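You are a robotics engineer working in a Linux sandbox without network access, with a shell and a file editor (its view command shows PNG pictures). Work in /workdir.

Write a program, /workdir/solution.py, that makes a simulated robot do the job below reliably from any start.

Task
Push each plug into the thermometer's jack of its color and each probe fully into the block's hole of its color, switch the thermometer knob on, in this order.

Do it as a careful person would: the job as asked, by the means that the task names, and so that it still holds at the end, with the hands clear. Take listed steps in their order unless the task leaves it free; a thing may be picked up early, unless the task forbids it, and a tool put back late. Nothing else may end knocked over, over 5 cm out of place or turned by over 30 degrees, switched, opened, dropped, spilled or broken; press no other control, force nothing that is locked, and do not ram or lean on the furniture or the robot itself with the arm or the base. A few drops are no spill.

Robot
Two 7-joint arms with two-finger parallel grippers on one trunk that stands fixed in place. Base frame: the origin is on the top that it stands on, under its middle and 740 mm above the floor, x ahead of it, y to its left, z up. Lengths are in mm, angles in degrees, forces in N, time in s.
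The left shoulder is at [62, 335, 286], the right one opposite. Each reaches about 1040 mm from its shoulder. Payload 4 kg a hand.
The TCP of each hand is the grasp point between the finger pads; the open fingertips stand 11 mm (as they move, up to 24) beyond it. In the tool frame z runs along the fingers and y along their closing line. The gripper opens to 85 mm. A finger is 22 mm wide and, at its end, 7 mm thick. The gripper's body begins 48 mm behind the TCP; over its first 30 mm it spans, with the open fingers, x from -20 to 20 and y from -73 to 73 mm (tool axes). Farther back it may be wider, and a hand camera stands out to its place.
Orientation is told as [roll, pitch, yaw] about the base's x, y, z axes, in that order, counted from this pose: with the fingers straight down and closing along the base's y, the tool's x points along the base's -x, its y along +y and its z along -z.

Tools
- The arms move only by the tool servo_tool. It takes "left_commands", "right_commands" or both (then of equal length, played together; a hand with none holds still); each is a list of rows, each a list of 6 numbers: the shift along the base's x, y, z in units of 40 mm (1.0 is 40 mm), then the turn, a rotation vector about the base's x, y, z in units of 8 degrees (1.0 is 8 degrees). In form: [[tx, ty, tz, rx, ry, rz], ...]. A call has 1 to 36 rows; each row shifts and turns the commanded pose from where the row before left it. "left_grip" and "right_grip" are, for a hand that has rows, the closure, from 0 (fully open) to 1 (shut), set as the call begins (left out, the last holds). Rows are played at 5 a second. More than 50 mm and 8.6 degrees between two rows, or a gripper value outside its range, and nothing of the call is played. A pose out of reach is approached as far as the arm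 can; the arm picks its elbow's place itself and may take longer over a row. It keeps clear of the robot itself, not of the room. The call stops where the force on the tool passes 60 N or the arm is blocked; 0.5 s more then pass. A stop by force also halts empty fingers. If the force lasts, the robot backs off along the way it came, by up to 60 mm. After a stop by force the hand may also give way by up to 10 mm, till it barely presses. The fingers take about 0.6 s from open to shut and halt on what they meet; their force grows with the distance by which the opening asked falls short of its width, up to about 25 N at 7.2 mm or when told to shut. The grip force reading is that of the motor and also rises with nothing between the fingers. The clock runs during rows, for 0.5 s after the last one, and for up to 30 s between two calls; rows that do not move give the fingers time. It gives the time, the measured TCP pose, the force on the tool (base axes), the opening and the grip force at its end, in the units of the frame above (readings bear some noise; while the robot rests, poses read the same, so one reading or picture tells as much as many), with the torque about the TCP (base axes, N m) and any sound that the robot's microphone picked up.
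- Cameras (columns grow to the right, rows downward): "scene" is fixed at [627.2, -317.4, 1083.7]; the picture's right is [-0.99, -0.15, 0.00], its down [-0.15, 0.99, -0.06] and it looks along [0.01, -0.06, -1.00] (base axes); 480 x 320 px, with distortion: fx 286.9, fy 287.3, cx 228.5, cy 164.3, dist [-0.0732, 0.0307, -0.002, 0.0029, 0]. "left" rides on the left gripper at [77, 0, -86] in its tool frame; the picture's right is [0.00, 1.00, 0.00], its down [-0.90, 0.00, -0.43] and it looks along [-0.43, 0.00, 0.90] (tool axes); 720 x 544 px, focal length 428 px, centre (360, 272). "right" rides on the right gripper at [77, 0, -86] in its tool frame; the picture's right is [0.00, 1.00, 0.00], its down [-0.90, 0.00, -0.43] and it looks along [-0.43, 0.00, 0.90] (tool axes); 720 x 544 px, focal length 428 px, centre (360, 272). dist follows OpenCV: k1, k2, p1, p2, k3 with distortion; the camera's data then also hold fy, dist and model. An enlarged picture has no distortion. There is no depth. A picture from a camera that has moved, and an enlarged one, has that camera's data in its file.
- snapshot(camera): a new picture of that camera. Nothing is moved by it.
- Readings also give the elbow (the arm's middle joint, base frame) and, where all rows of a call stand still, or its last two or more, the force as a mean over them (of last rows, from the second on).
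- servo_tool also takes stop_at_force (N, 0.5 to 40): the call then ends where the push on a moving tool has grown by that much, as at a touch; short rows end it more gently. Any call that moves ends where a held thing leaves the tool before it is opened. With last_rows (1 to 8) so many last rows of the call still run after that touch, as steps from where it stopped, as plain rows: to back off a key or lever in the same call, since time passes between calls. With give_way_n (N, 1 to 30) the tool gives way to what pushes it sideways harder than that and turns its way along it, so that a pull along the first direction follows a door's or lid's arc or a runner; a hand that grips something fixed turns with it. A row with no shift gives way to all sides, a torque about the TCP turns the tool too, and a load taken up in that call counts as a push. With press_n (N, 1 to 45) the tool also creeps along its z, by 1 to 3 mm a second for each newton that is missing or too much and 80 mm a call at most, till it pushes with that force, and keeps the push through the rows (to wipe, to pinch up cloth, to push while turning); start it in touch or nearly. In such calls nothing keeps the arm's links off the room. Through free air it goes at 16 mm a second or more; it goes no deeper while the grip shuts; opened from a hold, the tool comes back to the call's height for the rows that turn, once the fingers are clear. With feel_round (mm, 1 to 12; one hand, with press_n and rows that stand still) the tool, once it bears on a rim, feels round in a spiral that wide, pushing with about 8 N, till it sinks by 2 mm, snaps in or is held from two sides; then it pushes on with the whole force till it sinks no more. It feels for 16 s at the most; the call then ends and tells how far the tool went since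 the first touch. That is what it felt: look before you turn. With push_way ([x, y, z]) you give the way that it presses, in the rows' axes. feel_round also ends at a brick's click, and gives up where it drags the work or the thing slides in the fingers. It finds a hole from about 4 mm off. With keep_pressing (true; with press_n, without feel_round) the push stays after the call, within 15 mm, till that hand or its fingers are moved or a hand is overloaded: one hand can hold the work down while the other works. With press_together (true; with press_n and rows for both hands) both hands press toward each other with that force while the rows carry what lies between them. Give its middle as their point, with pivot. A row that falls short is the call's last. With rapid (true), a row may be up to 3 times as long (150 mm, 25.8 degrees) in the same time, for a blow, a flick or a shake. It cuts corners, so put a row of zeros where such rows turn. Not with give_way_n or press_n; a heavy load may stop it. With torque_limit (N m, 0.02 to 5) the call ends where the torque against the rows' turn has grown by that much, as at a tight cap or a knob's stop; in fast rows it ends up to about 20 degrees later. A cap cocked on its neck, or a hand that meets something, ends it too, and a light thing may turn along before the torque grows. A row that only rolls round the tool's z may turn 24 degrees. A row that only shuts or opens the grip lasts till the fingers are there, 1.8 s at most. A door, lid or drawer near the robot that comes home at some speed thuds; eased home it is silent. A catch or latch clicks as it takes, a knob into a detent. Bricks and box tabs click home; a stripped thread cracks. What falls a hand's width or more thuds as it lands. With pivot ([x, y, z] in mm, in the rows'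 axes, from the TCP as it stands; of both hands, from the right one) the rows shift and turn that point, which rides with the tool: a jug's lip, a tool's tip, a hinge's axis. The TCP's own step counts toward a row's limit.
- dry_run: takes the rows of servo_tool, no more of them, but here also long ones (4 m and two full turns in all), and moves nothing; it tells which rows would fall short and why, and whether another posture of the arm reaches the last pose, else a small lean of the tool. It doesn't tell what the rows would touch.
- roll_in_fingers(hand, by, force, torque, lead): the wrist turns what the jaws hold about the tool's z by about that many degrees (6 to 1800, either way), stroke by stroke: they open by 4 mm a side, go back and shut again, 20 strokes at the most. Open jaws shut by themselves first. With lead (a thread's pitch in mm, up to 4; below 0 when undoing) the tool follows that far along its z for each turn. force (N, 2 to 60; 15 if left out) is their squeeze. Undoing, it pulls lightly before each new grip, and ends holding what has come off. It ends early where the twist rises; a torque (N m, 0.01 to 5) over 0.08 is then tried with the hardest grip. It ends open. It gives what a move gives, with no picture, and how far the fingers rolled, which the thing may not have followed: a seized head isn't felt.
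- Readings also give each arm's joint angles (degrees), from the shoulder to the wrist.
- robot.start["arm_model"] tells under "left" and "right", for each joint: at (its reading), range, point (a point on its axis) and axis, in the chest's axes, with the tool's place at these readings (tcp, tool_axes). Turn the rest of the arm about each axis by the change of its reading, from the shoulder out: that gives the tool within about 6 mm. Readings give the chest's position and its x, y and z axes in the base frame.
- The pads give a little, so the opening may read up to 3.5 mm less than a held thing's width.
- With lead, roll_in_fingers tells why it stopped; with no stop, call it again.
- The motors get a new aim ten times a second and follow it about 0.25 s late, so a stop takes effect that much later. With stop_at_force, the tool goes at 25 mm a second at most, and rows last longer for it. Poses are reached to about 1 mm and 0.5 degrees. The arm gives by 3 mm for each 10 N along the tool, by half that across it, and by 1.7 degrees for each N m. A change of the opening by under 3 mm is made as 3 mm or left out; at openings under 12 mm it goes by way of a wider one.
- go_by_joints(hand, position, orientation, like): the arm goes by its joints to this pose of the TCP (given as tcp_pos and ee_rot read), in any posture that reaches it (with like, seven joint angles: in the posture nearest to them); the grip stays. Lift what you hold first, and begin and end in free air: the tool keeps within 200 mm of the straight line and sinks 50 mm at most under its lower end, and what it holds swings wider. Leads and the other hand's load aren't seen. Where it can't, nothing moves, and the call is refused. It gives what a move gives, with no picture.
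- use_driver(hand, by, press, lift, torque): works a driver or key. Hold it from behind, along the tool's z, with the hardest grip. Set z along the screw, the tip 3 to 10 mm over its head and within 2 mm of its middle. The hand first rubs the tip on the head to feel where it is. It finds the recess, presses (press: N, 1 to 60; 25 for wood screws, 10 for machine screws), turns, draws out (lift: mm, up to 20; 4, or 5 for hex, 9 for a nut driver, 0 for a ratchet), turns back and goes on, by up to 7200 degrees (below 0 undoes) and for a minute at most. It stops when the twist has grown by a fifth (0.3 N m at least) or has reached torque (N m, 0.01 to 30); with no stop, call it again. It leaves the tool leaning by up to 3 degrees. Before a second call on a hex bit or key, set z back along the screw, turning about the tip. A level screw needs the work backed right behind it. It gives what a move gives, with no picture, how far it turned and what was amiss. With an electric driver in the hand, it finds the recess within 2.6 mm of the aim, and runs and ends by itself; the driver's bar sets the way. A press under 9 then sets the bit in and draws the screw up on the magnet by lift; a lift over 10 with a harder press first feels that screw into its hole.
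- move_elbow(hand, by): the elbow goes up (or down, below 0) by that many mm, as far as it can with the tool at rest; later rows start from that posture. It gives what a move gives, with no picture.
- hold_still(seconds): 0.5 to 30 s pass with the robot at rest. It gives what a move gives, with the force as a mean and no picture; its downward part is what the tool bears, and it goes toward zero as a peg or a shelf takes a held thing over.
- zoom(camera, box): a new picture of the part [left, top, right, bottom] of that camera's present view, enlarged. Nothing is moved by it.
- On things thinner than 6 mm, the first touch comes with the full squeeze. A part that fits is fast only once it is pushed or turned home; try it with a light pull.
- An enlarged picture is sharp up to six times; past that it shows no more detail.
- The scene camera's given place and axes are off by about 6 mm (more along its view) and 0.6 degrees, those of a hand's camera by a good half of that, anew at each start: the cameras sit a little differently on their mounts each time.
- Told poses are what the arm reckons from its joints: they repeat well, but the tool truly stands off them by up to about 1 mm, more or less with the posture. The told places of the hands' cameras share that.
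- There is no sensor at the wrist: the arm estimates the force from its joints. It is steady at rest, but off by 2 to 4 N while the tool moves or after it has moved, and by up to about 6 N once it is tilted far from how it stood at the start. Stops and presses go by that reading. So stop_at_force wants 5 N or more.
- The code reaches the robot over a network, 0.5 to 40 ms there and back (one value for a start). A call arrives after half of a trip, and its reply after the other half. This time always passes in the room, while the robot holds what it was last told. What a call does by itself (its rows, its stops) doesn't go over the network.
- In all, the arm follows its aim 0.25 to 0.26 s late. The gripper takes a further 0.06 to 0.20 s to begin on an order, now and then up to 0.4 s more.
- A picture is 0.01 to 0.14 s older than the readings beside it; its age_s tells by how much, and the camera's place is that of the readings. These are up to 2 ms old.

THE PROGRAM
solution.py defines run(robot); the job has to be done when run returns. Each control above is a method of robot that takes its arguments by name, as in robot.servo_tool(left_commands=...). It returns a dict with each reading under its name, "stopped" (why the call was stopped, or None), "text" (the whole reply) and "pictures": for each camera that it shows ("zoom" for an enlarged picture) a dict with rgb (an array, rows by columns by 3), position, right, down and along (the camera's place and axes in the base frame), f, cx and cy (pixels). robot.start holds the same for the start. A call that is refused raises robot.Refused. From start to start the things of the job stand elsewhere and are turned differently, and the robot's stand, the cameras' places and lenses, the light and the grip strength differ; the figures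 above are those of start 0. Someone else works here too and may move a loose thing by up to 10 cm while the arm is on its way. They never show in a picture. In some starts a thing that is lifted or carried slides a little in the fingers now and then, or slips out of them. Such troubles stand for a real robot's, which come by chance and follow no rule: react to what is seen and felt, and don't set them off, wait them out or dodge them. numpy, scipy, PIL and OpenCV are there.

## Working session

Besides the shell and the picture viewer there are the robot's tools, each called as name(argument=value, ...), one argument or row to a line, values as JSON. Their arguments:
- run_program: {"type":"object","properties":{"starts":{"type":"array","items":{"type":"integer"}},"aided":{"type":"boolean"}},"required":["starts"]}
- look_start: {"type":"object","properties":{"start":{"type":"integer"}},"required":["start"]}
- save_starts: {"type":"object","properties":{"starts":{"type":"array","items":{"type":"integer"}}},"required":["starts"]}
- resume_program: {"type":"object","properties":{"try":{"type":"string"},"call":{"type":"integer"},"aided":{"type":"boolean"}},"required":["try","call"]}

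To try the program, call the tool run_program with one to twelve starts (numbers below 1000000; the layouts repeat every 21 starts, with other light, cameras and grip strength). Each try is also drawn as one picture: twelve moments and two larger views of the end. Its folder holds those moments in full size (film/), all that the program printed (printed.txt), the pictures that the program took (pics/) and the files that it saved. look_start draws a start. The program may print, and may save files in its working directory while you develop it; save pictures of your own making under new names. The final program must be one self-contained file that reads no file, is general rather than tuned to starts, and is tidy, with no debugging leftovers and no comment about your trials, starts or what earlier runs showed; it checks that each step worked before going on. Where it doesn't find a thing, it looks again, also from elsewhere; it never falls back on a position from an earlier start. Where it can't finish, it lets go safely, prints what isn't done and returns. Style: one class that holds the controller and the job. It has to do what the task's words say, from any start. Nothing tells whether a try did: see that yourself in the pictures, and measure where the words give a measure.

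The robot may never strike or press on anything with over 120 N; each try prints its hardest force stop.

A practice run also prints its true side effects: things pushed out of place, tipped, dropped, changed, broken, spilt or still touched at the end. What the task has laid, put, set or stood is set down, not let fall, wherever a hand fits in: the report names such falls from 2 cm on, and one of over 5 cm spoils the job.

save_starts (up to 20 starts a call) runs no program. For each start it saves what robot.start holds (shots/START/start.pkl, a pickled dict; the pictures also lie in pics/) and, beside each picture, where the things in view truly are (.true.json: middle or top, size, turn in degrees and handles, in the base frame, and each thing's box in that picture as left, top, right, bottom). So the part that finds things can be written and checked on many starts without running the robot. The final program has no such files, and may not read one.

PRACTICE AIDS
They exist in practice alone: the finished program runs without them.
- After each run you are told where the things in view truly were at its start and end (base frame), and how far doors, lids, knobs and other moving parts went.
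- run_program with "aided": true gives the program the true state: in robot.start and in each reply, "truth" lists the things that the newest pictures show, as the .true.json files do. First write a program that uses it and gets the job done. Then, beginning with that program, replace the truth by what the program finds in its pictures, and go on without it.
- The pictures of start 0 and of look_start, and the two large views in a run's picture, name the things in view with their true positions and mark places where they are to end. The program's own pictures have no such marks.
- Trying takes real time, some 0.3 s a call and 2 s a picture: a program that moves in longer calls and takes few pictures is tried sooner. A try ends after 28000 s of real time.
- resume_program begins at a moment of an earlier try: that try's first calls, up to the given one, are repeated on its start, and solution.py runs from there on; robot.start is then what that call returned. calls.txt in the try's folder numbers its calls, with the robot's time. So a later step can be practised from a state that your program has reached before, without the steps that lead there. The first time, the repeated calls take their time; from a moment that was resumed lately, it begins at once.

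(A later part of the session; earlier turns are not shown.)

run_program(
  starts=[0,1,4,8,10,16,14,17,19,9,3,12],
  aided=true,
)

```text
start 0: the program ran to its end; ended at 443 s after 262 calls; force stops 0; side effects: none; picture: runs/016_start0/film.png
truly, at the start (base frame, mm): red lead middle [872.0, -500.0, 2.0]; red plug middle [793.0, -599.0, 6.0], turned -49.0 degrees; red probe middle [738.0, -589.0, 7.0], turned -49.0 degrees; yellow lead middle [829.0, -430.0, 2.0]; yellow plug middle [749.0, -528.0, 6.0], turned -48.0 degrees; yellow probe middle [695.0, -518.0, 7.0], turned -48.0 degrees; green lead middle [477.0, -141.0, 2.0]; green plug middle [405.0, -246.0, 6.0], turned -44.0 degrees; green probe middle [351.0, -240.0, 7.0], turned -44.0 degrees; blue lead middle [939.0, -522.0, 2.0]; blue plug middle [893.0, -640.0, 6.0], turned -31.0 degrees; blue probe middle [838.0, -647.0, 7.0], turned -31.0 degrees; purple lead middle [573.0, -187.0, 2.0]; purple plug middle [492.0, -285.0, 6.0], turned -49.0 degrees; purple probe middle [438.0, -275.0, 7.0], turned -49.0 degrees; thermometer knob middle [666.0, -441.0, 43.0], turned to 0.0 degrees (shut 0.0, open 90.0)
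truly, at the end (base frame, mm): red lead middle [872.0, -500.0, 2.0]; red plug middle [792.0, -598.0, 6.0], turned -48.0 degrees; red probe middle [739.0, -590.0, 7.0], turned -49.0 degrees; yellow lead middle [716.0, -386.0, 82.0]; yellow probe middle [685.0, -514.0, 7.0], turned 146.0 degrees; green lead middle [561.0, -244.0, 33.0]; green plug middle [650.0, -346.0, 46.0], turned -16.0 degrees; green probe middle [342.0, -222.0, 7.0], turned -95.0 degrees; blue lead middle [771.0, -452.0, 30.0]; blue probe middle [853.0, -644.0, 6.0], turned 30.0 degrees; purple lead middle [626.0, -298.0, 37.0]; purple plug middle [712.0, -402.0, 46.0], turned -34.0 degrees; purple probe middle [426.0, -261.0, 7.0], turned -73.0 degrees; thermometer knob middle [673.0, -437.0, 43.0], turned to 0.0 degrees (shut 0.0, open 90.0); meat thermometer middle [630.0, -368.0, 17.0], turned -42.0 degrees; probe block middle [727.0, -300.0, 40.0], turned -52.0 degrees
truly, parts that move: thermometer knob turns from 0 (shut) to 90 (open) degrees: 0 at the start, 0 to 0 on the way, 0 at the end
purple plug True 0.5; green plug True 0.75; yellow plug True 0.75; The red plug: the hand does not get where it is sent.
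The red plug: the hand does not get where it is sent.
blue plug True 0.75; The red plug: the hand does not get where it is sent.
The red plug: the hand does not get where it is sent.
The red plug: the hand does not get where it is sent.
The red plug: the hand does not get where it is sent.
ENDED Setback('a part could not be seated')
real 462 s

start 1: the program ran to its end; ended at 810 s after 471 calls; force stops 0; side effects: none; picture: runs/016_start1/film.png
truly, at the start (base frame, mm): red lead middle [849.0, -498.0, 2.0]; red plug middle [788.0, -608.0, 6.0], turned -39.0 degrees; red probe middle [732.0, -607.0, 7.0], turned -39.0 degrees; yellow lead middle [836.0, -367.0, 2.0]; yellow plug middle [798.0, -488.0, 6.0], turned -27.0 degrees; yellow probe middle [744.0, -498.0, 7.0], turned -27.0 degrees; green lead middle [579.0, -88.0, 2.0]; green plug middle [504.0, -190.0, 6.0], turned -46.0 degrees; green probe middle [450.0, -183.0, 7.0], turned -46.0 degrees; blue lead middle [990.0, -508.0, 2.0]; blue plug middle [937.0, -622.0, 6.0], turned -35.0 degrees; blue probe middle [882.0, -626.0, 7.0], turned -35.0 degrees; purple lead middle [580.0, -186.0, 2.0]; purple plug middle [504.0, -287.0, 6.0], turned -46.0 degrees; purple probe middle [450.0, -279.0, 7.0], turned -46.0 degrees; thermometer knob middle [660.0, -455.0, 43.0], turned to 0.0 degrees (shut 0.0, open 90.0)
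truly, at the end (base frame, mm): red lead middle [657.0, -414.0, 68.0]; red plug middle [575.0, -315.0, 46.0], turned -109.0 degrees; red probe middle [554.0, -467.0, 7.0], turned -131.0 degrees; yellow lead middle [738.0, -337.0, 69.0]; yellow plug middle [607.0, -342.0, 46.0], turned -44.0 degrees; yellow probe middle [730.0, -471.0, 7.0], turned 142.0 degrees; green lead middle [702.0, -284.0, 97.0]; green plug middle [638.0, -370.0, 46.0], turned -38.0 degrees; green probe middle [697.0, -285.0, 70.0], turned 152.0 degrees; blue lead middle [768.0, -381.0, 91.0]; blue plug middle [669.0, -398.0, 46.0], turned -37.0 degrees; blue probe middle [723.0, -318.0, 70.0], turned -82.0 degrees; purple lead middle [699.0, -332.0, 100.0]; purple plug middle [701.0, -426.0, 46.0], turned -20.0 degrees; purple probe middle [748.0, -352.0, 70.0], turned -152.0 degrees; thermometer knob middle [661.0, -461.0, 43.0], turned to 0.0 degrees (shut 0.0, open 90.0)
truly, parts that move: thermometer knob turns from 0 (shut) to 90 (open) degrees: 0 at the start, 0 to 0 on the way, 0 at the end
purple plug True 0.5; green plug True 0.75; yellow plug True 1.0; red plug True 0.0; blue plug True 0.5; blue probe True -1.0; The red probe: the hand does not get where it is sent.
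The red probe: the hand does not get where it is sent.
The yellow probe: there is no way to grip it.
The yellow probe: there is no way to grip it.
green probe True 0.25; purple probe True 0.25; The red probe: the hand does not get where it is sent.
The red probe: the hand does not get where it is sent.
The yellow probe: there is no way to grip it.
The yellow probe: there is no way to grip it.
The red probe: the hand does not get where it is sent.
The red probe: the hand does not get where it is sent.
The yellow probe: there is no way to grip it.
The yellow probe: there is no way to grip it.
ENDED Setback('a part could not be seated')
real 896 s

start 4: the program ran to its end; ended at 1163 s after 731 calls; force stops 0; side effects: none; picture: runs/016_start4/film.png
truly, at the start (base frame, mm): red lead middle [862.0, -489.0, 2.0]; red plug middle [794.0, -596.0, 6.0], turned -42.0 degrees; red probe middle [738.0, -591.0, 7.0], turned -42.0 degrees; yellow lead middle [809.0, -405.0, 2.0]; yellow plug middle [752.0, -518.0, 6.0], turned -36.0 degrees; yellow probe middle [698.0, -520.0, 7.0], turned -36.0 degrees; green lead middle [485.0, -105.0, 2.0]; green plug middle [436.0, -222.0, 6.0], turned -32.0 degrees; green probe middle [382.0, -227.0, 7.0], turned -32.0 degrees; blue lead middle [956.0, -502.0, 2.0]; blue plug middle [898.0, -614.0, 6.0], turned -37.0 degrees; blue probe middle [843.0, -615.0, 7.0], turned -37.0 degrees; purple lead middle [530.0, -179.0, 2.0]; purple plug middle [484.0, -297.0, 6.0], turned -31.0 degrees; purple probe middle [429.0, -304.0, 7.0], turned -31.0 degrees; thermometer knob middle [654.0, -453.0, 43.0], turned to 0.0 degrees (shut 0.0, open 90.0)
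truly, at the end (base frame, mm): red lead middle [666.0, -257.0, 96.0]; red plug middle [569.0, -297.0, 46.0], turned -52.0 degrees; yellow lead middle [682.0, -409.0, 47.0]; yellow plug middle [600.0, -326.0, 46.0], turned -54.0 degrees; yellow probe middle [558.0, -497.0, 7.0], turned -106.0 degrees; green lead middle [647.0, -251.0, 96.0]; green plug middle [630.0, -354.0, 46.0], turned -33.0 degrees; green probe middle [706.0, -263.0, 73.0], turned -176.0 degrees; blue lead middle [715.0, -284.0, 103.0]; blue plug middle [661.0, -383.0, 46.0], turned -34.0 degrees; purple lead middle [687.0, -316.0, 98.0]; purple plug middle [692.0, -412.0, 46.0], turned -45.0 degrees; purple probe middle [766.0, -322.0, 70.0], turned -121.0 degrees; thermometer knob middle [652.0, -446.0, 43.0], turned to 0.0 degrees (shut 0.0, open 90.0); meat thermometer middle [611.0, -375.0, 17.0], turned -43.0 degrees; probe block middle [706.0, -263.0, 40.0], turned -44.0 degrees
truly, parts that move: thermometer knob turns from 0 (shut) to 90 (open) degrees: 0 at the start, 0 to 0 on the way, 0 at the end
purple plug True 0.75; green plug True 0.75; yellow plug True 0.5; red plug True 1.25; blue plug True 0.75; blue probe True -0.5; red probe True 0.25; The yellow probe: the hand does not get where it is sent.
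The yellow probe: the hand does not get where it is sent.
green probe True 4.75; green probe True 3.0; green probe True 3.25; The green probe: it does not go home.
The green probe: it is not to be seen.
purple probe True 0.25; The yellow probe: the hand does not get where it is sent.
The yellow probe: the hand does not get where it is sent.
The green probe: it is not to be seen.
The green probe: it is not to be seen.
The yellow probe: the hand does not get where it is sent.
The yellow probe: the hand does not get where it is sent.
The green probe: it is not to be seen.
The green probe: it is not to be seen.
ENDED Setback('a part could not be seated')
real 1132 s

start 8: the program ran to its end; ended at 963 s after 553 calls; force stops 0; side effects: none; picture: runs/016_start8/film.png
truly, at the start (base frame, mm): red lead middle [881.0, -444.0, 2.0]; red plug middle [823.0, -556.0, 6.0], turned -35.0 degrees; red probe middle [768.0, -559.0, 7.0], turned -35.0 degrees; yellow lead middle [813.0, -426.0, 2.0]; yellow plug middle [739.0, -529.0, 6.0], turned -45.0 degrees; yellow probe middle [685.0, -523.0, 7.0], turned -45.0 degrees; green lead middle [503.0, -115.0, 2.0]; green plug middle [436.0, -222.0, 6.0], turned -42.0 degrees; green probe middle [381.0, -218.0, 7.0], turned -42.0 degrees; blue lead middle [954.0, -449.0, 2.0]; blue plug middle [940.0, -575.0, 6.0], turned -16.0 degrees; blue probe middle [889.0, -596.0, 7.0], turned -16.0 degrees; purple lead middle [561.0, -198.0, 2.0]; purple plug middle [494.0, -306.0, 6.0], turned -41.0 degrees; purple probe middle [440.0, -303.0, 7.0], turned -41.0 degrees; thermometer knob middle [654.0, -453.0, 43.0], turned to 0.0 degrees (shut 0.0, open 90.0)
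truly, at the end (base frame, mm): red lead middle [684.0, -385.0, 78.0]; red plug middle [576.0, -302.0, 46.0], turned -56.0 degrees; red probe middle [755.0, -545.0, 7.0], turned -166.0 degrees; yellow lead middle [707.0, -363.0, 65.0]; yellow plug middle [605.0, -332.0, 46.0], turned -54.0 degrees; yellow probe middle [689.0, -524.0, 7.0], turned -31.0 degrees; green lead middle [576.0, -264.0, 41.0]; green plug middle [635.0, -362.0, 46.0], turned -41.0 degrees; green probe middle [373.0, -186.0, 7.0], turned 70.0 degrees; blue lead middle [731.0, -455.0, 32.0]; blue plug middle [666.0, -387.0, 55.0], turned 107.0 degrees; blue probe middle [570.0, -468.0, 7.0], turned 64.0 degrees; purple lead middle [625.0, -304.0, 36.0]; purple plug middle [694.0, -422.0, 46.0], turned -75.0 degrees; purple probe middle [414.0, -298.0, 7.0], turned -66.0 degrees; thermometer knob middle [653.0, -454.0, 43.0], turned to 0.0 degrees (shut 0.0, open 90.0)
truly, parts that move: thermometer knob turns from 0 (shut) to 90 (open) degrees: 0 at the start, 0 to 0.2 on the way, 0 at the end
purple plug True 2.25; green plug True 0.5; yellow plug True 0.25; red plug True 1.5; blue plug False None; The blue plug: it does not go home.
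The blue plug: it is not to be seen.
The blue plug: it is not to be seen.
The blue plug: it is not to be seen.
The blue plug: it is not to be seen.
The blue plug: it is not to be seen.
ENDED Setback('a part could not be seated')
real 939 s

start 10: the program ran to its end; ended at 769 s after 456 calls; force stops 0; side effects: none; picture: runs/016_start10/film.png
truly, at the start (base frame, mm): red lead middle [841.0, -501.0, 2.0]; red plug middle [776.0, -610.0, 6.0], turned -41.0 degrees; red probe middle [721.0, -607.0, 7.0], turned -41.0 degrees; yellow lead middle [821.0, -390.0, 2.0]; yellow plug middle [767.0, -504.0, 6.0], turned -35.0 degrees; yellow probe middle [712.0, -507.0, 7.0], turned -35.0 degrees; green lead middle [525.0, -117.0, 2.0]; green plug middle [454.0, -221.0, 6.0], turned -44.0 degrees; green probe middle [399.0, -216.0, 7.0], turned -44.0 degrees; blue lead middle [964.0, -551.0, 2.0]; blue plug middle [881.0, -648.0, 6.0], turned -50.0 degrees; blue probe middle [827.0, -636.0, 7.0], turned -50.0 degrees; purple lead middle [542.0, -191.0, 2.0]; purple plug middle [481.0, -302.0, 6.0], turned -38.0 degrees; purple probe middle [427.0, -303.0, 7.0], turned -38.0 degrees; thermometer knob middle [652.0, -444.0, 43.0], turned to 0.0 degrees (shut 0.0, open 90.0)
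truly, at the end (base frame, mm): red lead middle [658.0, -304.0, 99.0]; red plug middle [574.0, -294.0, 46.0], turned -93.0 degrees; red probe middle [646.0, -224.0, 70.0], turned 149.0 degrees; yellow lead middle [701.0, -317.0, 90.0]; yellow plug middle [604.0, -323.0, 46.0], turned -58.0 degrees; yellow probe middle [678.0, -251.0, 70.0], turned -131.0 degrees; green lead middle [671.0, -251.0, 98.0]; green plug middle [634.0, -353.0, 46.0], turned -41.0 degrees; green probe middle [710.0, -278.0, 70.0], turned -157.0 degrees; blue lead middle [738.0, -316.0, 100.0]; blue plug middle [663.0, -383.0, 46.0], turned 121.0 degrees; blue probe middle [742.0, -305.0, 73.0], turned 118.0 degrees; purple lead middle [694.0, -322.0, 99.0]; purple plug middle [693.0, -413.0, 46.0], turned -68.0 degrees; purple probe middle [774.0, -332.0, 70.0], turned -121.0 degrees; thermometer knob middle [652.0, -445.0, 43.0], turned to 90.0 degrees (shut 0.0, open 90.0)
truly, parts that move: thermometer knob turns from 0 (shut) to 90 (open) degrees: 0 at the start, 0 to 90 on the way, 90 at the end
purple plug False 4.75; purple plug True 7.75; purple plug True None; green plug True -0.25; yellow plug True -0.5; red plug True 0.5; blue plug True -0.5; blue probe True 2.0; red probe True -0.25; yellow probe True 0.0; green probe True -0.75; purple probe True 0.0; real 909 s

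start 16: the program ran to its end; ended at 873 s after 514 calls; force stops 0; side effects: none; picture: runs/016_start16/film.png
truly, at the start (base frame, mm): red lead middle [964.0, -443.0, 4.0]; red plug middle [877.0, -521.0, 7.0], turned -42.0 degrees; red probe middle [822.0, -516.0, 7.0], turned -42.0 degrees; yellow lead middle [838.0, -503.0, 3.0]; yellow plug middle [743.0, -587.0, 6.0], turned -58.0 degrees; yellow probe middle [692.0, -569.0, 7.0], turned -58.0 degrees; green lead middle [488.0, -107.0, 2.0]; green plug middle [435.0, -222.0, 6.0], turned -34.0 degrees; green probe middle [380.0, -226.0, 7.0], turned -34.0 degrees; blue lead middle [891.0, -475.0, 3.0]; blue plug middle [885.0, -601.0, 6.0], turned -15.0 degrees; blue probe middle [835.0, -625.0, 7.0], turned -13.0 degrees; purple lead middle [556.0, -210.0, 2.0]; purple plug middle [480.0, -311.0, 6.0], turned -47.0 degrees; purple probe middle [425.0, -303.0, 7.0], turned -47.0 degrees; thermometer knob middle [667.0, -441.0, 43.0], turned to 0.0 degrees (shut 0.0, open 90.0)
truly, at the end (base frame, mm): red lead middle [661.0, -308.0, 94.0]; red plug middle [594.0, -289.0, 46.0], turned -56.0 degrees; red probe middle [634.0, -219.0, 70.0], turned -155.0 degrees; yellow lead middle [689.0, -308.0, 100.0]; yellow plug middle [622.0, -320.0, 46.0], turned -51.0 degrees; yellow probe middle [668.0, -245.0, 70.0], turned -154.0 degrees; green lead middle [713.0, -269.0, 84.0]; green plug middle [651.0, -350.0, 46.0], turned -47.0 degrees; green probe middle [701.0, -271.0, 70.0], turned -160.0 degrees; blue lead middle [724.0, -326.0, 103.0]; blue plug middle [680.0, -381.0, 46.0], turned -122.0 degrees; blue probe middle [734.0, -296.0, 70.0], turned -172.0 degrees; purple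 lead middle [708.0, -310.0, 104.0]; purple plug middle [708.0, -412.0, 46.0], turned -90.0 degrees; purple probe middle [767.0, -322.0, 70.0], turned -148.0 degrees; thermometer knob middle [666.0, -443.0, 43.0], turned to 90.0 degrees (shut 0.0, open 90.0)
truly, parts that move: thermometer knob turns from 0 (shut) to 90 (open) degrees: 0 at the start, 0 to 90 on the way, 90 at the end
purple plug True None; green plug True -0.25; yellow plug True 0.25; red plug True -0.5; blue plug True -0.25; blue probe True -2.25; red probe True -1.5; yellow probe True -1.25; green probe True -1.0; purple probe True -0.5; real 1171 s

start 14: the program ran to its end; ended at 733 s after 434 calls; force stops 0; side effects: none; picture: runs/016_start14/film.png
truly, at the start (base frame, mm): red lead middle [937.0, -425.0, 2.0]; red plug middle [874.0, -534.0, 6.0], turned -41.0 degrees; red probe middle [819.0, -531.0, 7.0], turned -41.0 degrees; yellow lead middle [816.0, -499.0, 2.0]; yellow plug middle [734.0, -599.0, 6.0], turned -69.0 degrees; yellow probe middle [686.0, -571.0, 7.0], turned -69.0 degrees; green lead middle [556.0, -89.0, 2.0]; green plug middle [482.0, -191.0, 6.0], turned -46.0 degrees; green probe middle [427.0, -184.0, 7.0], turned -46.0 degrees; blue lead middle [932.0, -526.0, 2.0]; blue plug middle [858.0, -628.0, 6.0], turned -46.0 degrees; blue probe middle [803.0, -621.0, 7.0], turned -46.0 degrees; purple lead middle [634.0, -128.0, 2.0]; purple plug middle [567.0, -236.0, 6.0], turned -45.0 degrees; purple probe middle [513.0, -230.0, 7.0], turned -45.0 degrees; thermometer knob middle [651.0, -460.0, 43.0], turned to 0.0 degrees (shut 0.0, open 90.0)
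truly, at the end (base frame, mm): red lead middle [627.0, -392.0, 69.0]; red plug middle [578.0, -307.0, 46.0], turned -40.0 degrees; red probe middle [687.0, -476.0, 39.0], turned 150.0 degrees; yellow lead middle [667.0, -352.0, 95.0]; green lead middle [671.0, -273.0, 96.0]; green plug middle [636.0, -368.0, 46.0], turned -51.0 degrees; green probe middle [715.0, -303.0, 70.0], turned -167.0 degrees; blue lead middle [773.0, -396.0, 96.0]; blue plug middle [665.0, -398.0, 46.0], turned -36.0 degrees; blue probe middle [741.0, -336.0, 70.0], turned -76.0 degrees; purple lead middle [707.0, -341.0, 104.0]; purple plug middle [693.0, -429.0, 46.0], turned -55.0 degrees; purple probe middle [767.0, -369.0, 70.0], turned -131.0 degrees; thermometer knob middle [651.0, -460.0, 43.0], turned to 0.0 degrees (shut 0.0, open 90.0); meat thermometer middle [615.0, -388.0, 17.0], turned -47.0 degrees; probe block middle [715.0, -303.0, 40.0], turned -51.0 degrees
truly, parts that move: thermometer knob turns from 0 (shut) to 90 (open) degrees: 0 at the start, 0 to 0 on the way, 0 at the end
purple plug True 0.5; green plug True 0.0; yellow plug True 0.5; red plug True 0.5; blue plug True 0.25; blue probe True -0.5; The red probe: there is no way to grip it.
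The red probe: there is no way to grip it.
yellow probe True 0.25; green probe True 0.0; purple probe True 0.5; The red probe: it no longer lies where it was seen.
The red probe: it no longer lies where it was seen.
The red probe: it no longer lies where it was seen.
The red probe: it no longer lies where it was seen.
ENDED Setback('a part could not be seated')
real 887 s

start 17: the program ran to its end; ended at 1635 s after 1011 calls; force stops 0; side effects: none; picture: runs/016_start17/film.png
truly, at the start (base frame, mm): red lead middle [913.0, -429.0, 2.0]; red plug middle [853.0, -541.0, 6.0], turned -38.0 degrees; red probe middle [797.0, -540.0, 7.0], turned -38.0 degrees; yellow lead middle [823.0, -376.0, 2.0]; yellow plug middle [773.0, -493.0, 6.0], turned -33.0 degrees; yellow probe middle [718.0, -498.0, 7.0], turned -33.0 degrees; green lead middle [592.0, -64.0, 2.0]; green plug middle [519.0, -162.0, 6.0], turned -60.0 degrees; green probe middle [469.0, -142.0, 7.0], turned -60.0 degrees; blue lead middle [939.0, -499.0, 2.0]; blue plug middle [907.0, -621.0, 6.0], turned -24.0 degrees; blue probe middle [853.0, -634.0, 7.0], turned -24.0 degrees; purple lead middle [535.0, -186.0, 3.0]; purple plug middle [469.0, -285.0, 6.0], turned -30.0 degrees; purple probe middle [415.0, -293.0, 7.0], turned -30.0 degrees; thermometer knob middle [663.0, -443.0, 43.0], turned to 0.0 degrees (shut 0.0, open 90.0)
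truly, at the end (base frame, mm): red lead middle [693.0, -273.0, 107.0]; red plug middle [594.0, -287.0, 46.0], turned -39.0 degrees; red probe middle [657.0, -215.0, 70.0], turned -78.0 degrees; yellow lead middle [715.0, -310.0, 97.0]; yellow plug middle [622.0, -319.0, 46.0], turned -41.0 degrees; yellow probe middle [685.0, -247.0, 72.0], turned -129.0 degrees; green lead middle [712.0, -251.0, 87.0]; green plug middle [650.0, -350.0, 46.0], turned -59.0 degrees; green probe middle [712.0, -278.0, 73.0], turned -71.0 degrees; blue lead middle [760.0, -369.0, 93.0]; blue plug middle [677.0, -382.0, 46.0], turned -32.0 degrees; blue probe middle [740.0, -309.0, 70.0], turned -15.0 degrees; purple lead middle [704.0, -326.0, 95.0]; purple plug middle [705.0, -413.0, 46.0], turned -55.0 degrees; purple probe middle [768.0, -341.0, 70.0], turned -130.0 degrees; thermometer knob middle [662.0, -443.0, 43.0], turned to 0.0 degrees (shut 0.0, open 90.0)
truly, parts that move: thermometer knob turns from 0 (shut) to 90 (open) degrees: 0 at the start, 0 to 0 on the way, 0 at the end
purple plug True -0.75; green plug True 0.5; yellow plug True 0.25; red plug True 0.5; blue plug True 0.75; blue probe True 0.0; The red probe: it does not sit well in the fingers.
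red probe True -0.75; yellow probe False 3.0; yellow probe False 2.5; yellow probe False 2.0; The yellow probe: it does not go home.
The yellow probe: it is not to be seen.
green probe False 5.25; green probe False 4.25; green probe True 3.5; The green probe: it does not go home.
The green probe: it is not to be seen.
purple probe True -0.25; The yellow probe: it is not to be seen.
The yellow probe: it is not to be seen.
The green probe: it is not to be seen.
The green probe: it is not to be seen.
The yellow probe: it is not to be seen.
The yellow probe: it is not to be seen.
The green probe: it is not to be seen.
The green probe: it is not to be seen.
ENDED Setback('a part could not be seated')
real 1754 s

start 19: the program ran to its end; ended at 1035 s after 588 calls; force stops 0; side effects: none; picture: runs/016_start19/film.png
truly, at the start (base frame, mm): red lead middle [884.0, -483.0, 2.0]; red plug middle [814.0, -588.0, 6.0], turned -46.0 degrees; red probe middle [758.0, -581.0, 7.0], turned -46.0 degrees; yellow lead middle [797.0, -418.0, 2.0]; yellow plug middle [750.0, -530.0, 6.0], turned -21.0 degrees; yellow probe middle [699.0, -547.0, 7.0], turned -21.0 degrees; green lead middle [593.0, -69.0, 3.0]; green plug middle [522.0, -155.0, 6.0], turned -26.0 degrees; green probe middle [464.0, -160.0, 7.0], turned -32.0 degrees; blue lead middle [921.0, -533.0, 2.0]; blue plug middle [865.0, -646.0, 6.0], turned -36.0 degrees; blue probe middle [810.0, -649.0, 7.0], turned -36.0 degrees; purple lead middle [548.0, -132.0, 2.0]; purple plug middle [510.0, -253.0, 6.0], turned -27.0 degrees; purple probe middle [456.0, -263.0, 7.0], turned -27.0 degrees; thermometer knob middle [636.0, -467.0, 43.0], turned to 0.0 degrees (shut 0.0, open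 90.0)
truly, at the end (base frame, mm): red lead middle [633.0, -344.0, 101.0]; red plug middle [592.0, -306.0, 46.0], turned -57.0 degrees; red probe middle [642.0, -252.0, 70.0], turned 160.0 degrees; yellow lead middle [650.0, -360.0, 112.0]; yellow plug middle [613.0, -342.0, 46.0], turned -70.0 degrees; yellow probe middle [673.0, -280.0, 70.0], turned -161.0 degrees; green lead middle [661.0, -318.0, 71.0]; green plug middle [635.0, -378.0, 46.0], turned -68.0 degrees; green probe middle [704.0, -308.0, 70.0], turned -152.0 degrees; blue lead middle [678.0, -389.0, 116.0]; blue plug middle [657.0, -414.0, 46.0], turned -141.0 degrees; blue probe middle [735.0, -336.0, 70.0], turned -113.0 degrees; purple lead middle [695.0, -347.0, 101.0]; purple plug middle [678.0, -450.0, 46.0], turned -60.0 degrees; purple probe middle [766.0, -365.0, 70.0], turned -98.0 degrees; thermometer knob middle [631.0, -472.0, 43.0], turned to 90.0 degrees (shut 0.0, open 90.0)
truly, parts that move: thermometer knob turns from 0 (shut) to 90 (open) degrees: 0 at the start, 0 to 90 on the way, 90 at the end
purple plug True 0.0; green plug True 0.25; yellow plug True 0.25; red plug True 2.25; blue plug True 1.0; blue probe True -1.0; The red probe: it does not come to lie well.
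red probe True -0.5; yellow probe False 3.25; yellow probe True 0.75; green probe True 0.25; purple probe True 0.5; real 1334 s

start 9: the program ran to its end; ended at 495 s after 270 calls; force stops 0; side effects: th yellow lead is still touched; picture: runs/016_start9/film.png
truly, at the start (base frame, mm): red lead middle [946.0, -433.0, 3.0]; red plug middle [865.0, -526.0, 6.0], turned -47.0 degrees; red probe middle [810.0, -517.0, 7.0], turned -47.0 degrees; yellow lead middle [784.0, -444.0, 2.0]; yellow plug middle [717.0, -547.0, 6.0], turned -34.0 degrees; yellow probe middle [663.0, -551.0, 7.0], turned -34.0 degrees; green lead middle [484.0, -100.0, 2.0]; green plug middle [433.0, -216.0, 6.0], turned -33.0 degrees; green probe middle [378.0, -220.0, 7.0], turned -33.0 degrees; blue lead middle [916.0, -499.0, 2.0]; blue plug middle [914.0, -625.0, 6.0], turned -11.0 degrees; blue probe middle [865.0, -651.0, 7.0], turned -11.0 degrees; purple lead middle [538.0, -193.0, 2.0]; purple plug middle [477.0, -304.0, 6.0], turned -38.0 degrees; purple probe middle [423.0, -305.0, 7.0], turned -38.0 degrees; thermometer knob middle [663.0, -442.0, 43.0], turned to 0.0 degrees (shut 0.0, open 90.0)
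truly, at the end (base frame, mm): red lead middle [641.0, -431.0, 36.0]; red plug middle [571.0, -302.0, 46.0], turned -51.0 degrees; red probe middle [834.0, -441.0, 7.0], turned 123.0 degrees; yellow lead middle [703.0, -389.0, 72.0]; yellow plug middle [603.0, -330.0, 46.0], turned -46.0 degrees; yellow probe middle [656.0, -546.0, 7.0], turned -30.0 degrees; green lead middle [572.0, -262.0, 42.0]; green plug middle [635.0, -357.0, 46.0], turned -37.0 degrees; green probe middle [366.0, -193.0, 7.0], turned -111.0 degrees; blue lead middle [721.0, -438.0, 30.0]; blue plug middle [649.0, -359.0, 40.0], turned -158.0 degrees; blue probe middle [868.0, -633.0, 7.0], turned 28.0 degrees; purple lead middle [611.0, -304.0, 49.0]; purple plug middle [699.0, -411.0, 46.0], turned -47.0 degrees; purple probe middle [406.0, -292.0, 7.0], turned -69.0 degrees; thermometer knob middle [661.0, -447.0, 43.0], turned to 0.0 degrees (shut 0.0, open 90.0)
truly, parts that move: thermometer knob turns from 0 (shut) to 90 (open) degrees: 0 at the start, 0 to 0 on the way, 0 at the end
purple plug True 0.75; green plug True 0.5; yellow plug True -0.5; red plug True 0.25; blue plug False None; The blue plug: it does not go home.
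The blue plug: it no longer lies where it was seen.
The blue plug: it no longer lies where it was seen.
The blue plug: it no longer lies where it was seen.
The blue plug: it no longer lies where it was seen.
The blue plug: it no longer lies where it was seen.
ENDED Setback('a part could not be seated')
real 536 s

start 3: the program ran to its end; ended at 1554 s after 865 calls; force stops 0; side effects: none; picture: runs/016_start3/film.png
truly, at the start (base frame, mm): red lead middle [879.0, -479.0, 2.0]; red plug middle [804.0, -581.0, 6.0], turned -46.0 degrees; red probe middle [749.0, -573.0, 7.0], turned -46.0 degrees; yellow lead middle [870.0, -369.0, 2.0]; yellow plug middle [816.0, -483.0, 6.0], turned -35.0 degrees; yellow probe middle [762.0, -487.0, 7.0], turned -35.0 degrees; green lead middle [524.0, -114.0, 2.0]; green plug middle [445.0, -213.0, 6.0], turned -48.0 degrees; green probe middle [391.0, -204.0, 7.0], turned -48.0 degrees; blue lead middle [1026.0, -483.0, 4.0]; blue plug middle [966.0, -586.0, 6.0], turned -72.0 degrees; blue probe middle [920.0, -556.0, 7.0], turned -72.0 degrees; purple lead middle [577.0, -154.0, 2.0]; purple plug middle [512.0, -262.0, 6.0], turned -41.0 degrees; purple probe middle [457.0, -260.0, 7.0], turned -41.0 degrees; thermometer knob middle [641.0, -459.0, 43.0], turned to 0.0 degrees (shut 0.0, open 90.0)
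truly, at the end (base frame, mm): red lead middle [579.0, -434.0, 38.0]; red plug middle [574.0, -302.0, 46.0], turned -41.0 degrees; red probe middle [566.0, -496.0, 7.0], turned 35.0 degrees; yellow lead middle [628.0, -253.0, 113.0]; yellow plug middle [602.0, -334.0, 46.0], turned -60.0 degrees; yellow probe middle [695.0, -259.0, 70.0], turned 138.0 degrees; green lead middle [666.0, -269.0, 96.0]; green plug middle [629.0, -366.0, 46.0], turned -46.0 degrees; green probe middle [722.0, -291.0, 70.0], turned -150.0 degrees; blue lead middle [545.0, -443.0, 25.0]; blue plug middle [656.0, -398.0, 46.0], turned -73.0 degrees; blue probe middle [475.0, -477.0, -171.0], turned -106.0 degrees; purple lead middle [570.0, -316.0, 51.0]; purple plug middle [684.0, -430.0, 46.0], turned -56.0 degrees; purple probe middle [449.0, -308.0, 7.0], turned -161.0 degrees; thermometer knob middle [640.0, -459.0, 43.0], turned to 0.0 degrees (shut 0.0, open 90.0)
truly, parts that move: thermometer knob turns from 0 (shut) to 90 (open) degrees: 0 at the start, 0 to 0 on the way, 0 at the end
purple plug True 0.75; green plug True 1.25; yellow plug True 0.25; red plug True 0.75; blue plug True 1.0; The blue probe: it does not sit well in the fingers.
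The blue probe: it does not sit well in the fingers.
The red probe: the fingers did not close on it alone.
The red probe: the fingers did not close on it alone.
yellow probe True 0.25; green probe True 0.25; The purple probe: it does not sit well in the fingers.
The purple probe: it does not sit well in the fingers.
The blue probe: it is not to be seen.
The blue probe: it is not to be seen.
The red probe: it does not sit well in the fingers.
red probe False None; The red probe: it does not go home.
The purple probe: it does not sit well in the fingers.
The purple probe: it does not sit well in the fingers.
The blue probe: it is not to be seen.
The blue probe: it is not to be seen.
The red probe: it does not sit well in the fingers.
The red probe: it does not sit well in the fingers.
The purple probe: it does not sit well in the fingers.
The purple probe: it does not sit well in the fingers.
ENDED Setback('a part could not be seated')
real 1824 s

start 12: the program ran to its end; ended at 668 s after 388 calls; force stops 0; side effects: none; picture: runs/016_start12/film.png
truly, at the start (base frame, mm): red lead middle [871.0, -473.0, 2.0]; red plug middle [806.0, -582.0, 6.0], turned -41.0 degrees; red probe middle [750.0, -579.0, 7.0], turned -41.0 degrees; yellow lead middle [812.0, -416.0, 2.0]; yellow plug middle [744.0, -523.0, 6.0], turned -41.0 degrees; yellow probe middle [690.0, -520.0, 7.0], turned -41.0 degrees; green lead middle [528.0, -69.0, 2.0]; green plug middle [464.0, -178.0, 6.0], turned -40.0 degrees; green probe middle [409.0, -176.0, 7.0], turned -40.0 degrees; blue lead middle [1015.0, -497.0, 2.0]; blue plug middle [950.0, -603.0, 6.0], turned -72.0 degrees; blue probe middle [904.0, -572.0, 7.0], turned -72.0 degrees; purple lead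 middle [566.0, -141.0, 2.0]; purple plug middle [507.0, -253.0, 6.0], turned -37.0 degrees; purple probe middle [453.0, -254.0, 7.0], turned -37.0 degrees; thermometer knob middle [649.0, -449.0, 43.0], turned to 0.0 degrees (shut 0.0, open 90.0)
truly, at the end (base frame, mm): red lead middle [694.0, -512.0, 6.0]; red plug middle [543.0, -452.0, 6.0], turned -120.0 degrees; red probe middle [731.0, -586.0, 7.0], turned 17.0 degrees; yellow lead middle [716.0, -373.0, 83.0]; yellow plug middle [617.0, -322.0, 46.0], turned -60.0 degrees; yellow probe middle [683.0, -517.0, 6.0], turned 163.0 degrees; green lead middle [591.0, -257.0, 60.0]; green plug middle [642.0, -355.0, 46.0], turned -62.0 degrees; green probe middle [405.0, -147.0, 7.0], turned 62.0 degrees; blue lead middle [570.0, -446.0, 25.0]; blue probe middle [654.0, -541.0, 9.0], turned 70.0 degrees; purple lead middle [641.0, -308.0, 46.0]; purple plug middle [693.0, -422.0, 46.0], turned -58.0 degrees; purple probe middle [442.0, -230.0, 7.0], turned 89.0 degrees; thermometer knob middle [648.0, -449.0, 43.0], turned to 1.1 degrees (shut 0.0, open 90.0); meat thermometer middle [619.0, -373.0, 17.0], turned -53.0 degrees
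truly, parts that move: thermometer knob turns from 0 (shut) to 90 (open) degrees: 0 at the start, 0 to 1.6 on the way, 1.1 at the end
purple plug True 0.5; green plug True 0.75; yellow plug True 0.0; The red plug: the hand does not get where it is sent.
The red plug: the hand does not get where it is sent.
The blue plug: the hand does not get where it is sent.
blue plug True 1.0; The red plug: the hand does not get where it is sent.
The red plug: the hand does not get where it is sent.
The red plug: the hand does not get where it is sent.
The red plug: the hand does not get where it is sent.
ENDED Setback('a part could not be seated')
real 667 s
```

```bash
cd /workdir && cat tmp/lg.py tmp/pv.py tmp/ov.py tmp/rp.py && for s in 0 1 4 12; do echo == $s; grep -n -B9 '^!! ' runs/016_start$s/log.txt | head -14 | cut -c1-220; done
```

```text
# lg.py run a b [w]: log between calls a and b
import sys,re
L=open(f'runs/{sys.argv[1]}/log.txt').read().split('\n'); a,b=int(sys.argv[2]),int(sys.argv[3]); n=0; w=int(sys.argv[4]) if len(sys.argv)>4 else 130
for l in L:
    m=re.match(r' +#(\d+)',l)
    if m: n=int(m[1])
    if a<=n<=b:
        l=re.sub(r'stopped in row \d+ \(right hand\)','STOP',re.sub(r' q \[[^\]]*\]| servo| push_wa=\[0, 0, -1\]|command=| t=\d+| right','',l))
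        print(re.sub(r' +',' ',l.replace('the force on the tool changed by as much as was asked; the','touch'))[:w])
# pv.py run scale cols n1 n2 ... [crop=x0,y0,x1,y1]: montage of my pictures by my call number
import sys,glob,cv2,numpy as np,os
def pic(run,n):
    st=sorted(glob.glob(f'runs/{run}/state_*.pkl'),key=lambda s:int(s.split('_')[-1][:-4]))
    ps=sorted([p for p in glob.glob(f'runs/{run}/pics/*_right.png') if not os.path.basename(p).startswith('000_')],key=lambda s:int(os.path.basename(s).split('_')[0]))
    k=[int(s.split('_')[-1][:-4]) for s in st].index(int(n)); return ps[k-len(st)]
if __name__=='__main__':
    a=sys.argv[1:]; crop=[x for x in a if x.startswith('crop=')]; a=[x for x in a if x not in crop]
    run,scale,cols=a[0],float(a[1]),int(a[2]); ims=[]
    if os.path.exists('tmp/a.png'): os.remove('tmp/a.png')
    for n in a[3:]:
        if ':' in n: run,n=n.split(':')
        im=cv2.imread(pic(run,n))
        if crop: x0,y0,x1,y1=map(int,crop[0][5:].split(',')); im=im[y0:y1,x0:x1]
        im=cv2.resize((255*(im/255.)**0.8).astype(np.uint8),None,fx=scale,fy=scale,interpolation=cv2.INTER_AREA if scale<1 else cv2.INTER_CUBIC)
        cv2.putText(im,f'{run[4:]}:{n}',(3,12),0,0.45,(0,255,255),1); ims.append(im)
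    while len(ims)%cols: ims.append(ims[0]*0)
    cv2.imwrite('tmp/a.png',np.vstack([np.hstack(ims[i:i+cols]) for i in range(0,len(ims),cols)]))
# ov.py run...: rectified overview at each sweep (first view) ; args run:n also allowed
from rp import *
def top(run,n,z=25,s=0.55):
    j,v=at(run,n)
    uu,vv=np.meshgrid(np.arange(400,1060,1/s),np.arange(400,-20,-1/s))
    P=uu[...,None]*U+vv[...,None]*V+z*UP
    im=j.sample(v,(255*(v.raw[:,:,::-1]/255.)**0.75).astype(np.uint8),P)
    cv2.putText(im,f'{run[9:]}:{n}',(3,12),0,0.45,(0,255,255),1); return im
if __name__=='__main__':
    ims=[];cols=4
    for a in sys.argv[1:]:
        if a.startswith('c='): cols=int(a[2:]); continue
        if ':' in a: r,ns=a.split(':'); ims+=[top(r,n) for n in ns.split(',')]; continue
        L=open(f'runs/{a}/log.txt').read().split('\n')
        for i,l in enumerate(L):
            if l.startswith('> sweep'):
                m=[re.match(r' +#(\d+) snap',k) for k in L[i+1:i+6]]; m=[k for k in m if k]
                if m: print(a[9:],m[0][1],l[10:30],end='; ')
    if ims: out(ims,cols)
import sys,pickle,json,glob,re; sys.path.insert(0,'/workdir/tmp')
from job import *
from pv import pic
np.set_printoptions(precision=1,suppress=True,linewidth=200)
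U=np.array([1,-1,0])/2**.5;V=np.array([1,1,0])/2**.5
def uv(p): p=np.asarray(p,float); return np.array([p@U,p@V,p[2]])
def xy(u,v,z): return U*u+V*v+UP*z
class _R: start=pickle.load(open('/workdir/shots/0/start.pkl','rb'))
def at(run,n,j=None):
    j=j or ThermometerJob(_R)
    s=pickle.load(open(f'runs/{run}/state_{int(n):03d}.pkl','rb')); vars(j).update(s)
    f=pic(run,n); d=json.load(open(f[:-4]+'.json')); d={k:(np.array(v,float) if isinstance(v,list) else v) for k,v in d.items()}
    d['rgb']=cv2.imread(f)[:,:,::-1].copy(); v=j.view_of(d); v.raw=d['rgb']
    return j,v
def fmt(x): return '<%s %s %s hd=%.0f sl=%.1f m=%.2f>'%(x.colour,x.kind,uv(x.centre),ThermometerJob.wrap(ThermometerJob.bearing(x.axis)+45),np.degrees(np.arcsin(np.clip(x.axis[2],-1,1))),getattr(x,'misfit',0))
def tru(j,colour,kind):
    t=j.truth.get(colour+' '+kind); return t and 'truth %s hd=%.0f tilt=%s'%(uv(t['centre']),t['yaw']+135,t.get('tilt'))
def mid(p): return uv(p.centre-p.axis*(2 if p.kind=='plug' else 30))
BGR=dict(red=(0,0,255),yellow=(0,255,255),green=(0,255,0),blue=(255,120,0),purple=(255,0,200))
def show(j,v,parts=(),box=None,scale=1,mask=False):
    im=(255*(v.raw[:,:,::-1]/255.)**0.8).astype(np.uint8)
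    if mask: im=np.clip(sum(v.masks[k][...,None]*np.array(BGR[k]) for k in BGR)+(1-v.open[...,None])*60,0,255).astype(np.uint8)
    x0,y0,x1,y1=box or (0,0,720,544)
    im=cv2.resize(im[y0:y1,x0:x1],None,fx=scale,fy=scale,interpolation=cv2.INTER_CUBIC)
    rays=(v.rays[y0:y1,x0:x1]@v.axes.T).reshape(-1,3)
    for p in parts:
        for pin in(False,True):
            d=cv2.resize(j.outside(v.origin,rays,p,pin).reshape(y1-y0,x1-x0),im.shape[1::-1])
            cv2.drawContours(im,cv2.findContours((d<0).astype(np.uint8),cv2.RETR_LIST,cv2.CHAIN_APPROX_NONE)[0],-1,(255,255,0) if pin else (255,255,255),1)
    return im
def out(ims,cols=None):
    cols=cols or len(ims); ims=list(ims)
    while len(ims)%cols: ims.append(ims[0]*0)
    cv2.imwrite('tmp/a.png',np.vstack([np.hstack(ims[i:i+cols]) for i in range(0,len(ims),cols)]))
def picks(run):
    L=open(f'runs/{run}/log.txt').read().split('\n')
    for i,l in enumerate(L):
        m=re.match(r'> pick \(<(\w+) (\w+).*<view (\d+)>,<grip (\S+) (\S+) (\S+)',l)
        if m:
            n=[re.match(r' +#(\d+) snap',k) for k in L[i+1:i+8]]; n=[k for k in n if k]
            if n: yield m[1],m[2],int(m[3]),int(n[0][1]),tuple(map(int,m.groups()[3:]))
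== 0
221- [ 0.3 -0.9  0.1]
222- [ 0.4 -0.  -0.9]])
223-    #141 t=248 servo command=1 [957.3  75.2 189.9] q [-39  56 -22  47   0  64  49] F [-0.5  0.5  0.2] w 45.2 
224-    #142 t=248 go_by hand=right positio=[730.1, -623.8, 190.0] orienta=[-0.09999999999999377, 23.700000000000003, -159.39999999999998] like=[-39.00179276971201, 55.139743216611045, -21.85154549371784, 47.070616616307
225-> unwind ([957.3  75.2 190. ],[[ 0.9  0.4  0.4]
226- [ 0.3 -0.9  0.1]
227- [ 0.4 -0.  -0.9]])
228-    #143 t=249 servo command=1 [957.3  75.2 189.8] q [-39  56 -22  47   0  64  49] F [-0.5  0.5  0.2] w 45.2 
229-    #144 t=250 go_by hand=right positio=[730.1, -623.7, 190.0] orienta=[-0.09999999999999377, 23.700000000000003, -159.39999999999998] like=[-38.99736915524404, 55.13058928775657, -21.851612864324956, 47.090610456962
230:!! hover the hand does not get where it is sent
--
252- [ 0.3 -0.9  0.1]
253- [ 0.4 -0.  -0.9]])
254-    #153 t=264 servo command=1 [955.9  76.8 190.5] q [-38  56 -20  46  -2  64  50] F [-0.6  1.1  1.1] w 45.2 
== 1
451- [-0.5 -0.8  0.3]
452- [-0.5  0.  -0.9]])
453-    #287 t=525 servo command=1 [710.4  35.7 190. ] q [-26  52 -11  55   0 101 -19] F [ 1.9  2.1 -0.2] w 13.7 
454-    #288 t=526 go_by hand=right positio=[527.8, -476.9, 190.0] orienta=[0.2000000000000003, -28.0, 143.29999999999998] like=[-26.336664186949733, 51.46002323460691, -11.381289464526112, 54.8992723490189, 0.0, 100.860
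455-> unwind ([710.4  35.8 190. ],[[ 0.7 -0.6 -0.4]
456- [-0.5 -0.8  0.3]
457- [-0.5  0.  -0.9]])
458-    #289 t=526 servo command=1 [710.4  35.8 190. ] q [-26  52 -11  55   0 101 -19] F [ 1.9  2.2 -0.2] w 13.7 
459-    #290 t=527 go_by hand=right positio=[527.6, -477.0, 190.0] orienta=[0.2000000000000003, -28.0, 143.29999999999998] like=[-26.352935603798073, 51.435967753994156, -11.37425345010714, 54.94884691066247, 0.0, 100.83
460:!! seat the hand does not get where it is sent
--
497- [-0.5 -0.8  0.3]
498- [-0.5 -0.  -0.9]])
499-    #310 t=565 servo command=1 [709.9  36.9 190. ] q [-27  52 -13  54   0 101 -21] F [ 3.8  0.8 -0.3] w 13.7 
== 4
500- [ 0.6 -0.7  0.3]
501- [ 0.4  0.  -0.9]])
502-    #323 t=552 servo command=1 [777.  -18.6 190.6] q [-62  40 -38  86   0  55  77] F [-0.1  0.6 -0.7] w 45.1 
503-    #324 t=553 go_by hand=right positio=[536.0, -563.0, 190.0] orienta=[0.0, 23.599999999999994, -135.09999999999997] like=[-62.491510726375466, 38.57129491275362, -38.6466343852026, 87.25341161584834, 0.0, 55.030490
504-> unwind ([777.  -18.6 190.6],[[ 0.6  0.7  0.3]
505- [ 0.6 -0.7  0.3]
506- [ 0.4  0.  -0.9]])
507-    #325 t=554 servo command=1 [777.  -18.7 190.5] q [-62  40 -38  86   0  55  77] F [-0.   0.7 -0.6] w 45.1 
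508-    #326 t=554 go_by hand=right positio=[536.3, -562.6, 190.6] orienta=[0.0, 23.60000000000001, -134.99999999999997] like=[-62.43763162703092, 38.55257786449791, -38.66877772449317, 87.16257302183789, 0.0, 55.1539039
509:!! hover the hand does not get where it is sent
--
532- [ 0.7 -0.7  0.3]
533- [ 0.4  0.  -0.9]])
534-    #337 t=569 servo command=1 [773.5 -14.9 190.8] q [-62  39 -38  87   0  55  76] F [1.4 1.2 0.3] w 45.1 
== 12
252- [-0.4 -0.9  0.2]
253- [-0.5 -0.  -0.9]])
254-    #159 t=271 servo command=1 [719.6  43.6 190.1] q [-23  54  -8  49   1 105 -12] F [-0.2  0.  -1.1] w 11.5 
255-    #160 t=271 go_by hand=right positio=[539.5, -478.1, 190.4] orienta=[-0.09999999999999377, -28.099999999999994, 151.6] like=[-22.271558124720194, 53.80749957447027, -6.8119400841446165, 49.47160972487872, 0.0, 104
256-> unwind ([719.6  43.6 190.1],[[ 0.8 -0.5 -0.4]
257- [-0.4 -0.9  0.2]
258- [-0.5 -0.  -0.9]])
259-    #161 t=272 servo command=1 [719.6  43.6 190.2] q [-23  54  -8  49   1 105 -12] F [-0.2  0.  -1.1] w 11.5 
260-    #162 t=273 go_by hand=right positio=[539.6, -478.0, 190.1] orienta=[-0.09999999999999377, -28.099999999999994, 151.6] like=[-22.261940519914816, 53.830467095913015, -6.816467899655978, 49.47975587274231, 0.0, 104
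261:!! seat the hand does not get where it is sent
--
330- [-0.4 -0.9  0.2]
331- [-0.5  0.  -0.9]])
332-    #200 t=340 servo command=1 [722.9  42.2 190.2] q [-22  54  -5  48  -1 105 -11] F [ 0.9  0.4 -1.9] w 11.5 
```

```bash
cd /workdir && sed -i 's/^_ENTER=.*/_ENTER="survey sweep inspect hover pick lay_down seat install switch_on tow go_home".split()/' src/z_dev.py && python3 tmp/lg.py 016_start0 125 141 | grep -v '^ \?\[' ; echo; python3 tmp/lg.py 016_start1 262 286 | grep -v '^ \?\['
```

```text
 #125 6 press_n=4 [662.8 192.4 62.9] F [-0.7 1.6 6.1] w 12.2 
 #126 3 grip=0.71 [662.8 192.5 62.9] F [-2.1 -0.2 -0.3] w 24.7 
 #127 1 [662.5 190.1 69.5] F [-2.9 0.4 -0.4] w 24.7 
 #128 3 [660.5 151.5 92.3] F [-0.5 0.5 -1.1] w 24.7 
 #129 snapshot
< standing_out 0.75
 #130 3 [659.7 99.6 121.9] F [-1.8 0.7 -0.1] w 24.7 
> install ((red,plug))
 #131 3 grip=0.0 [659.7 99.6 121.8] F [-1.8 0.7 0.1] w 85.1 
> sweep (((red,plug)))
 #132 9 [618.6 90.5 346.1] F [-0.9 -1.2 0.4] w 85.1 
 #133 snapshot
 #134 11 [871.9 67. 301.6] F [-1.3 0.3 1.2] w 85.1 
 #135 snapshot
loose (<red probe c=[944.1 136.1 7. ] hd=87 sl=0 m=0.05>,<yellow probe c=[844.5 152.9 7. ] hd=98 sl=0 m=0.07>,<green probe c=[424.
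> inspect ((red,plug))
 #136 9 [957. 75.1 144.6] F [-1.7 0. 0.5] w 85.1 
 #137 snapshot
< inspect (<red plug c=[986.2 139.7 6. ] hd=87 sl=0 m=0.05>,<view 137>)
 truth [983.6 136.5 6. ] hd 86.0 tilt 90 err [ 2.5 1.2 -0. ]
< choose_grip None
< choose_grip <grip -35 0 0 r0 cost 5>
> hover (<red plug c=[986.2 139.7 6. ] hd=87 sl=0 m=0.05>,<view 137>,<grip -35 0 0 r0 cost 5>)
 #138 3 grip=0.47 [957. 75.2 144.9] F [-1.6 -0.1 0.5] w 45.2 
> unwind ([957. 75.2 190. ],[[ 0.9 0.4 0.4]
 #139 3 [957.1 75.6 190.1] F [-0.6 0.7 -0.6] w 45.2 
 #140 go_by hand=right positio=[729.9, -623.5, 190.0] orienta=[-0.2000000000000003, 23.800000000000008, -159.5] like=[-39.11971204
> unwind ([957.4 75.2 190. ],[[ 0.9 0.4 0.4]
 #141 1 [957.3 75.2 189.9] F [-0.5 0.5 0.2] w 45.2 

 #262 snapshot
< inspect (<red probe c=[848.8 113.7 7. ] hd=100 sl=0 m=0.06>,<view 262>)
 truth [854.2 83.4 7. ] hd 280.0 tilt 90 err [-0.4 0.7 -0. ]
< choose_grip None
< choose_grip <grip 0 15 -9 r0 cost 13>
> hover (<red probe c=[848.8 113.7 7. ] hd=100 sl=0 m=0.06>,<view 262>,<grip 0 15 -9 r0 cost 13>)
 #263 3 grip=0.47 [849.3 42.4 145.1] F [2.4 0.7 0.6] w 44.8 
 #264 14 [850.4 104.6 79.3] F [ 0.4 1.1 -0.1] w 44.8 
 #265 snapshot
< hover <red probe c=[848.5 113.6 7. ] hd=99 sl=0 m=0.08>
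 truth [854.2 83.4 7. ] hd 280.0 tilt 90 err [-0.7 0.6 -0. ]
> pick (<red probe c=[848.5 113.6 7. ] hd=99 sl=0 m=0.08>,<grip 0 15 -9 r0 cost -1>)
 #266 3 grip=0.64 [850.4 104.7 79.5] F [ 0.3 1.1 -0.1] w 30.8 
 #267 3 [850.4 104.9 40.1] F [1. 0.3 0.1] w 30.8 
 #268 7 stop_at=6 [850.2 104.9 23.2] F [0.6 0.1 2.4] w 30.8 
 #269 4 grip=1.0 [850.9 105.1 24. ] F [1.2 0.7 3.1] w 13.1 
 #270 4 [850.2 104.7 67.5] F [ 0.3 -0.3 -0.8] w 13.1 
> lay_down ()
 #271 30 [745.1 65.4 53.7] F [ 0.4 2.1 -0.3] w 13.1 
 #272 12 stop_at=6 [744.7 65.3 24.1] F [1.6 0.8 1. ] w 13.1 STOP: touch
 #273 3 grip=0.67 [744.7 65.3 24. ] F [2. 1.1 0.5] w 27.9 
 #274 4 [744.9 64.9 98.8] F [ 1. 1.8 -0.9] w 27.9 
> inspect ((red,probe))
 #275 21 [752.9 -5.5 145.2] F [0.4 0.6 1.6] w 27.9 
 #276 snapshot
< inspect (<red probe c=[751.4 62.6 7. ] hd=9 sl=-0 m=0.07>,<view 276>)
 truth [722. 57.3 7. ] hd 189.0 tilt 90 err [-0.2 0.9 -0. ]
< choose_grip <grip 28 0 7 r0 cost 4>
> hover (<red probe c=[751.4 62.6 7. ] hd=9 sl=-0 m=0.07>,<view 276>,<grip 28 0 7 r0 cost 4>)
 #277 3 grip=0.47 [752.9 -5.4 145.4] F [0.3 0.7 1.6] w 45.2 
 #278 22 [764.3 65.1 82. ] F [ 3.4 1.8 -1.7] w 45.2 
 #279 snapshot
< hover <red probe c=[751.5 62.8 6.9] hd=8 sl=0 m=0.12>
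 truth [722. 57.3 7. ] hd 189.0 tilt 90 err [-0.2 1.2 -0.1]
> pick (<red probe c=[751.5 62.8 6.9] hd=8 sl=0 m=0.12>,<grip 28 0 7 r0 cost -1>)
 #280 3 grip=0.71 [764.3 65.1 82. ] F [ 3.4 1.8 -1.8] w 25.3 
 #281 3 [763.5 63.9 42.7] F [ 1.7 1. -0.3] w 25.3 
 #282 7 stop_at=6 [763.8 64.8 26. ] F [-0.2 0.1 5.1] w 25.3 
 #283 4 grip=1.0 [764.7 64.7 26.4] F [0.9 0.3 5.5] w 13.7 
 #284 4 [763.7 63.9 69.2] F [2.9 1.1 0. ] w 13.7 
> seat ()
> unwind ([763.7 63.9 190. ],[[ 0.7 -0.6 -0.4]
 #285 7 [763.5 63.9 189.8] F [ 4.4 2.4 -0.3] w 13.7 
 #286 go_by hand=right positio=[527.9574389281266, -476.9197552315646, 190.0] orienta=[0.0, -28.0, 143.3] like=[-26.53176704274348
> unwind ([710.4 36. 190. ],[[ 0.7 -0.6 -0.4]
```

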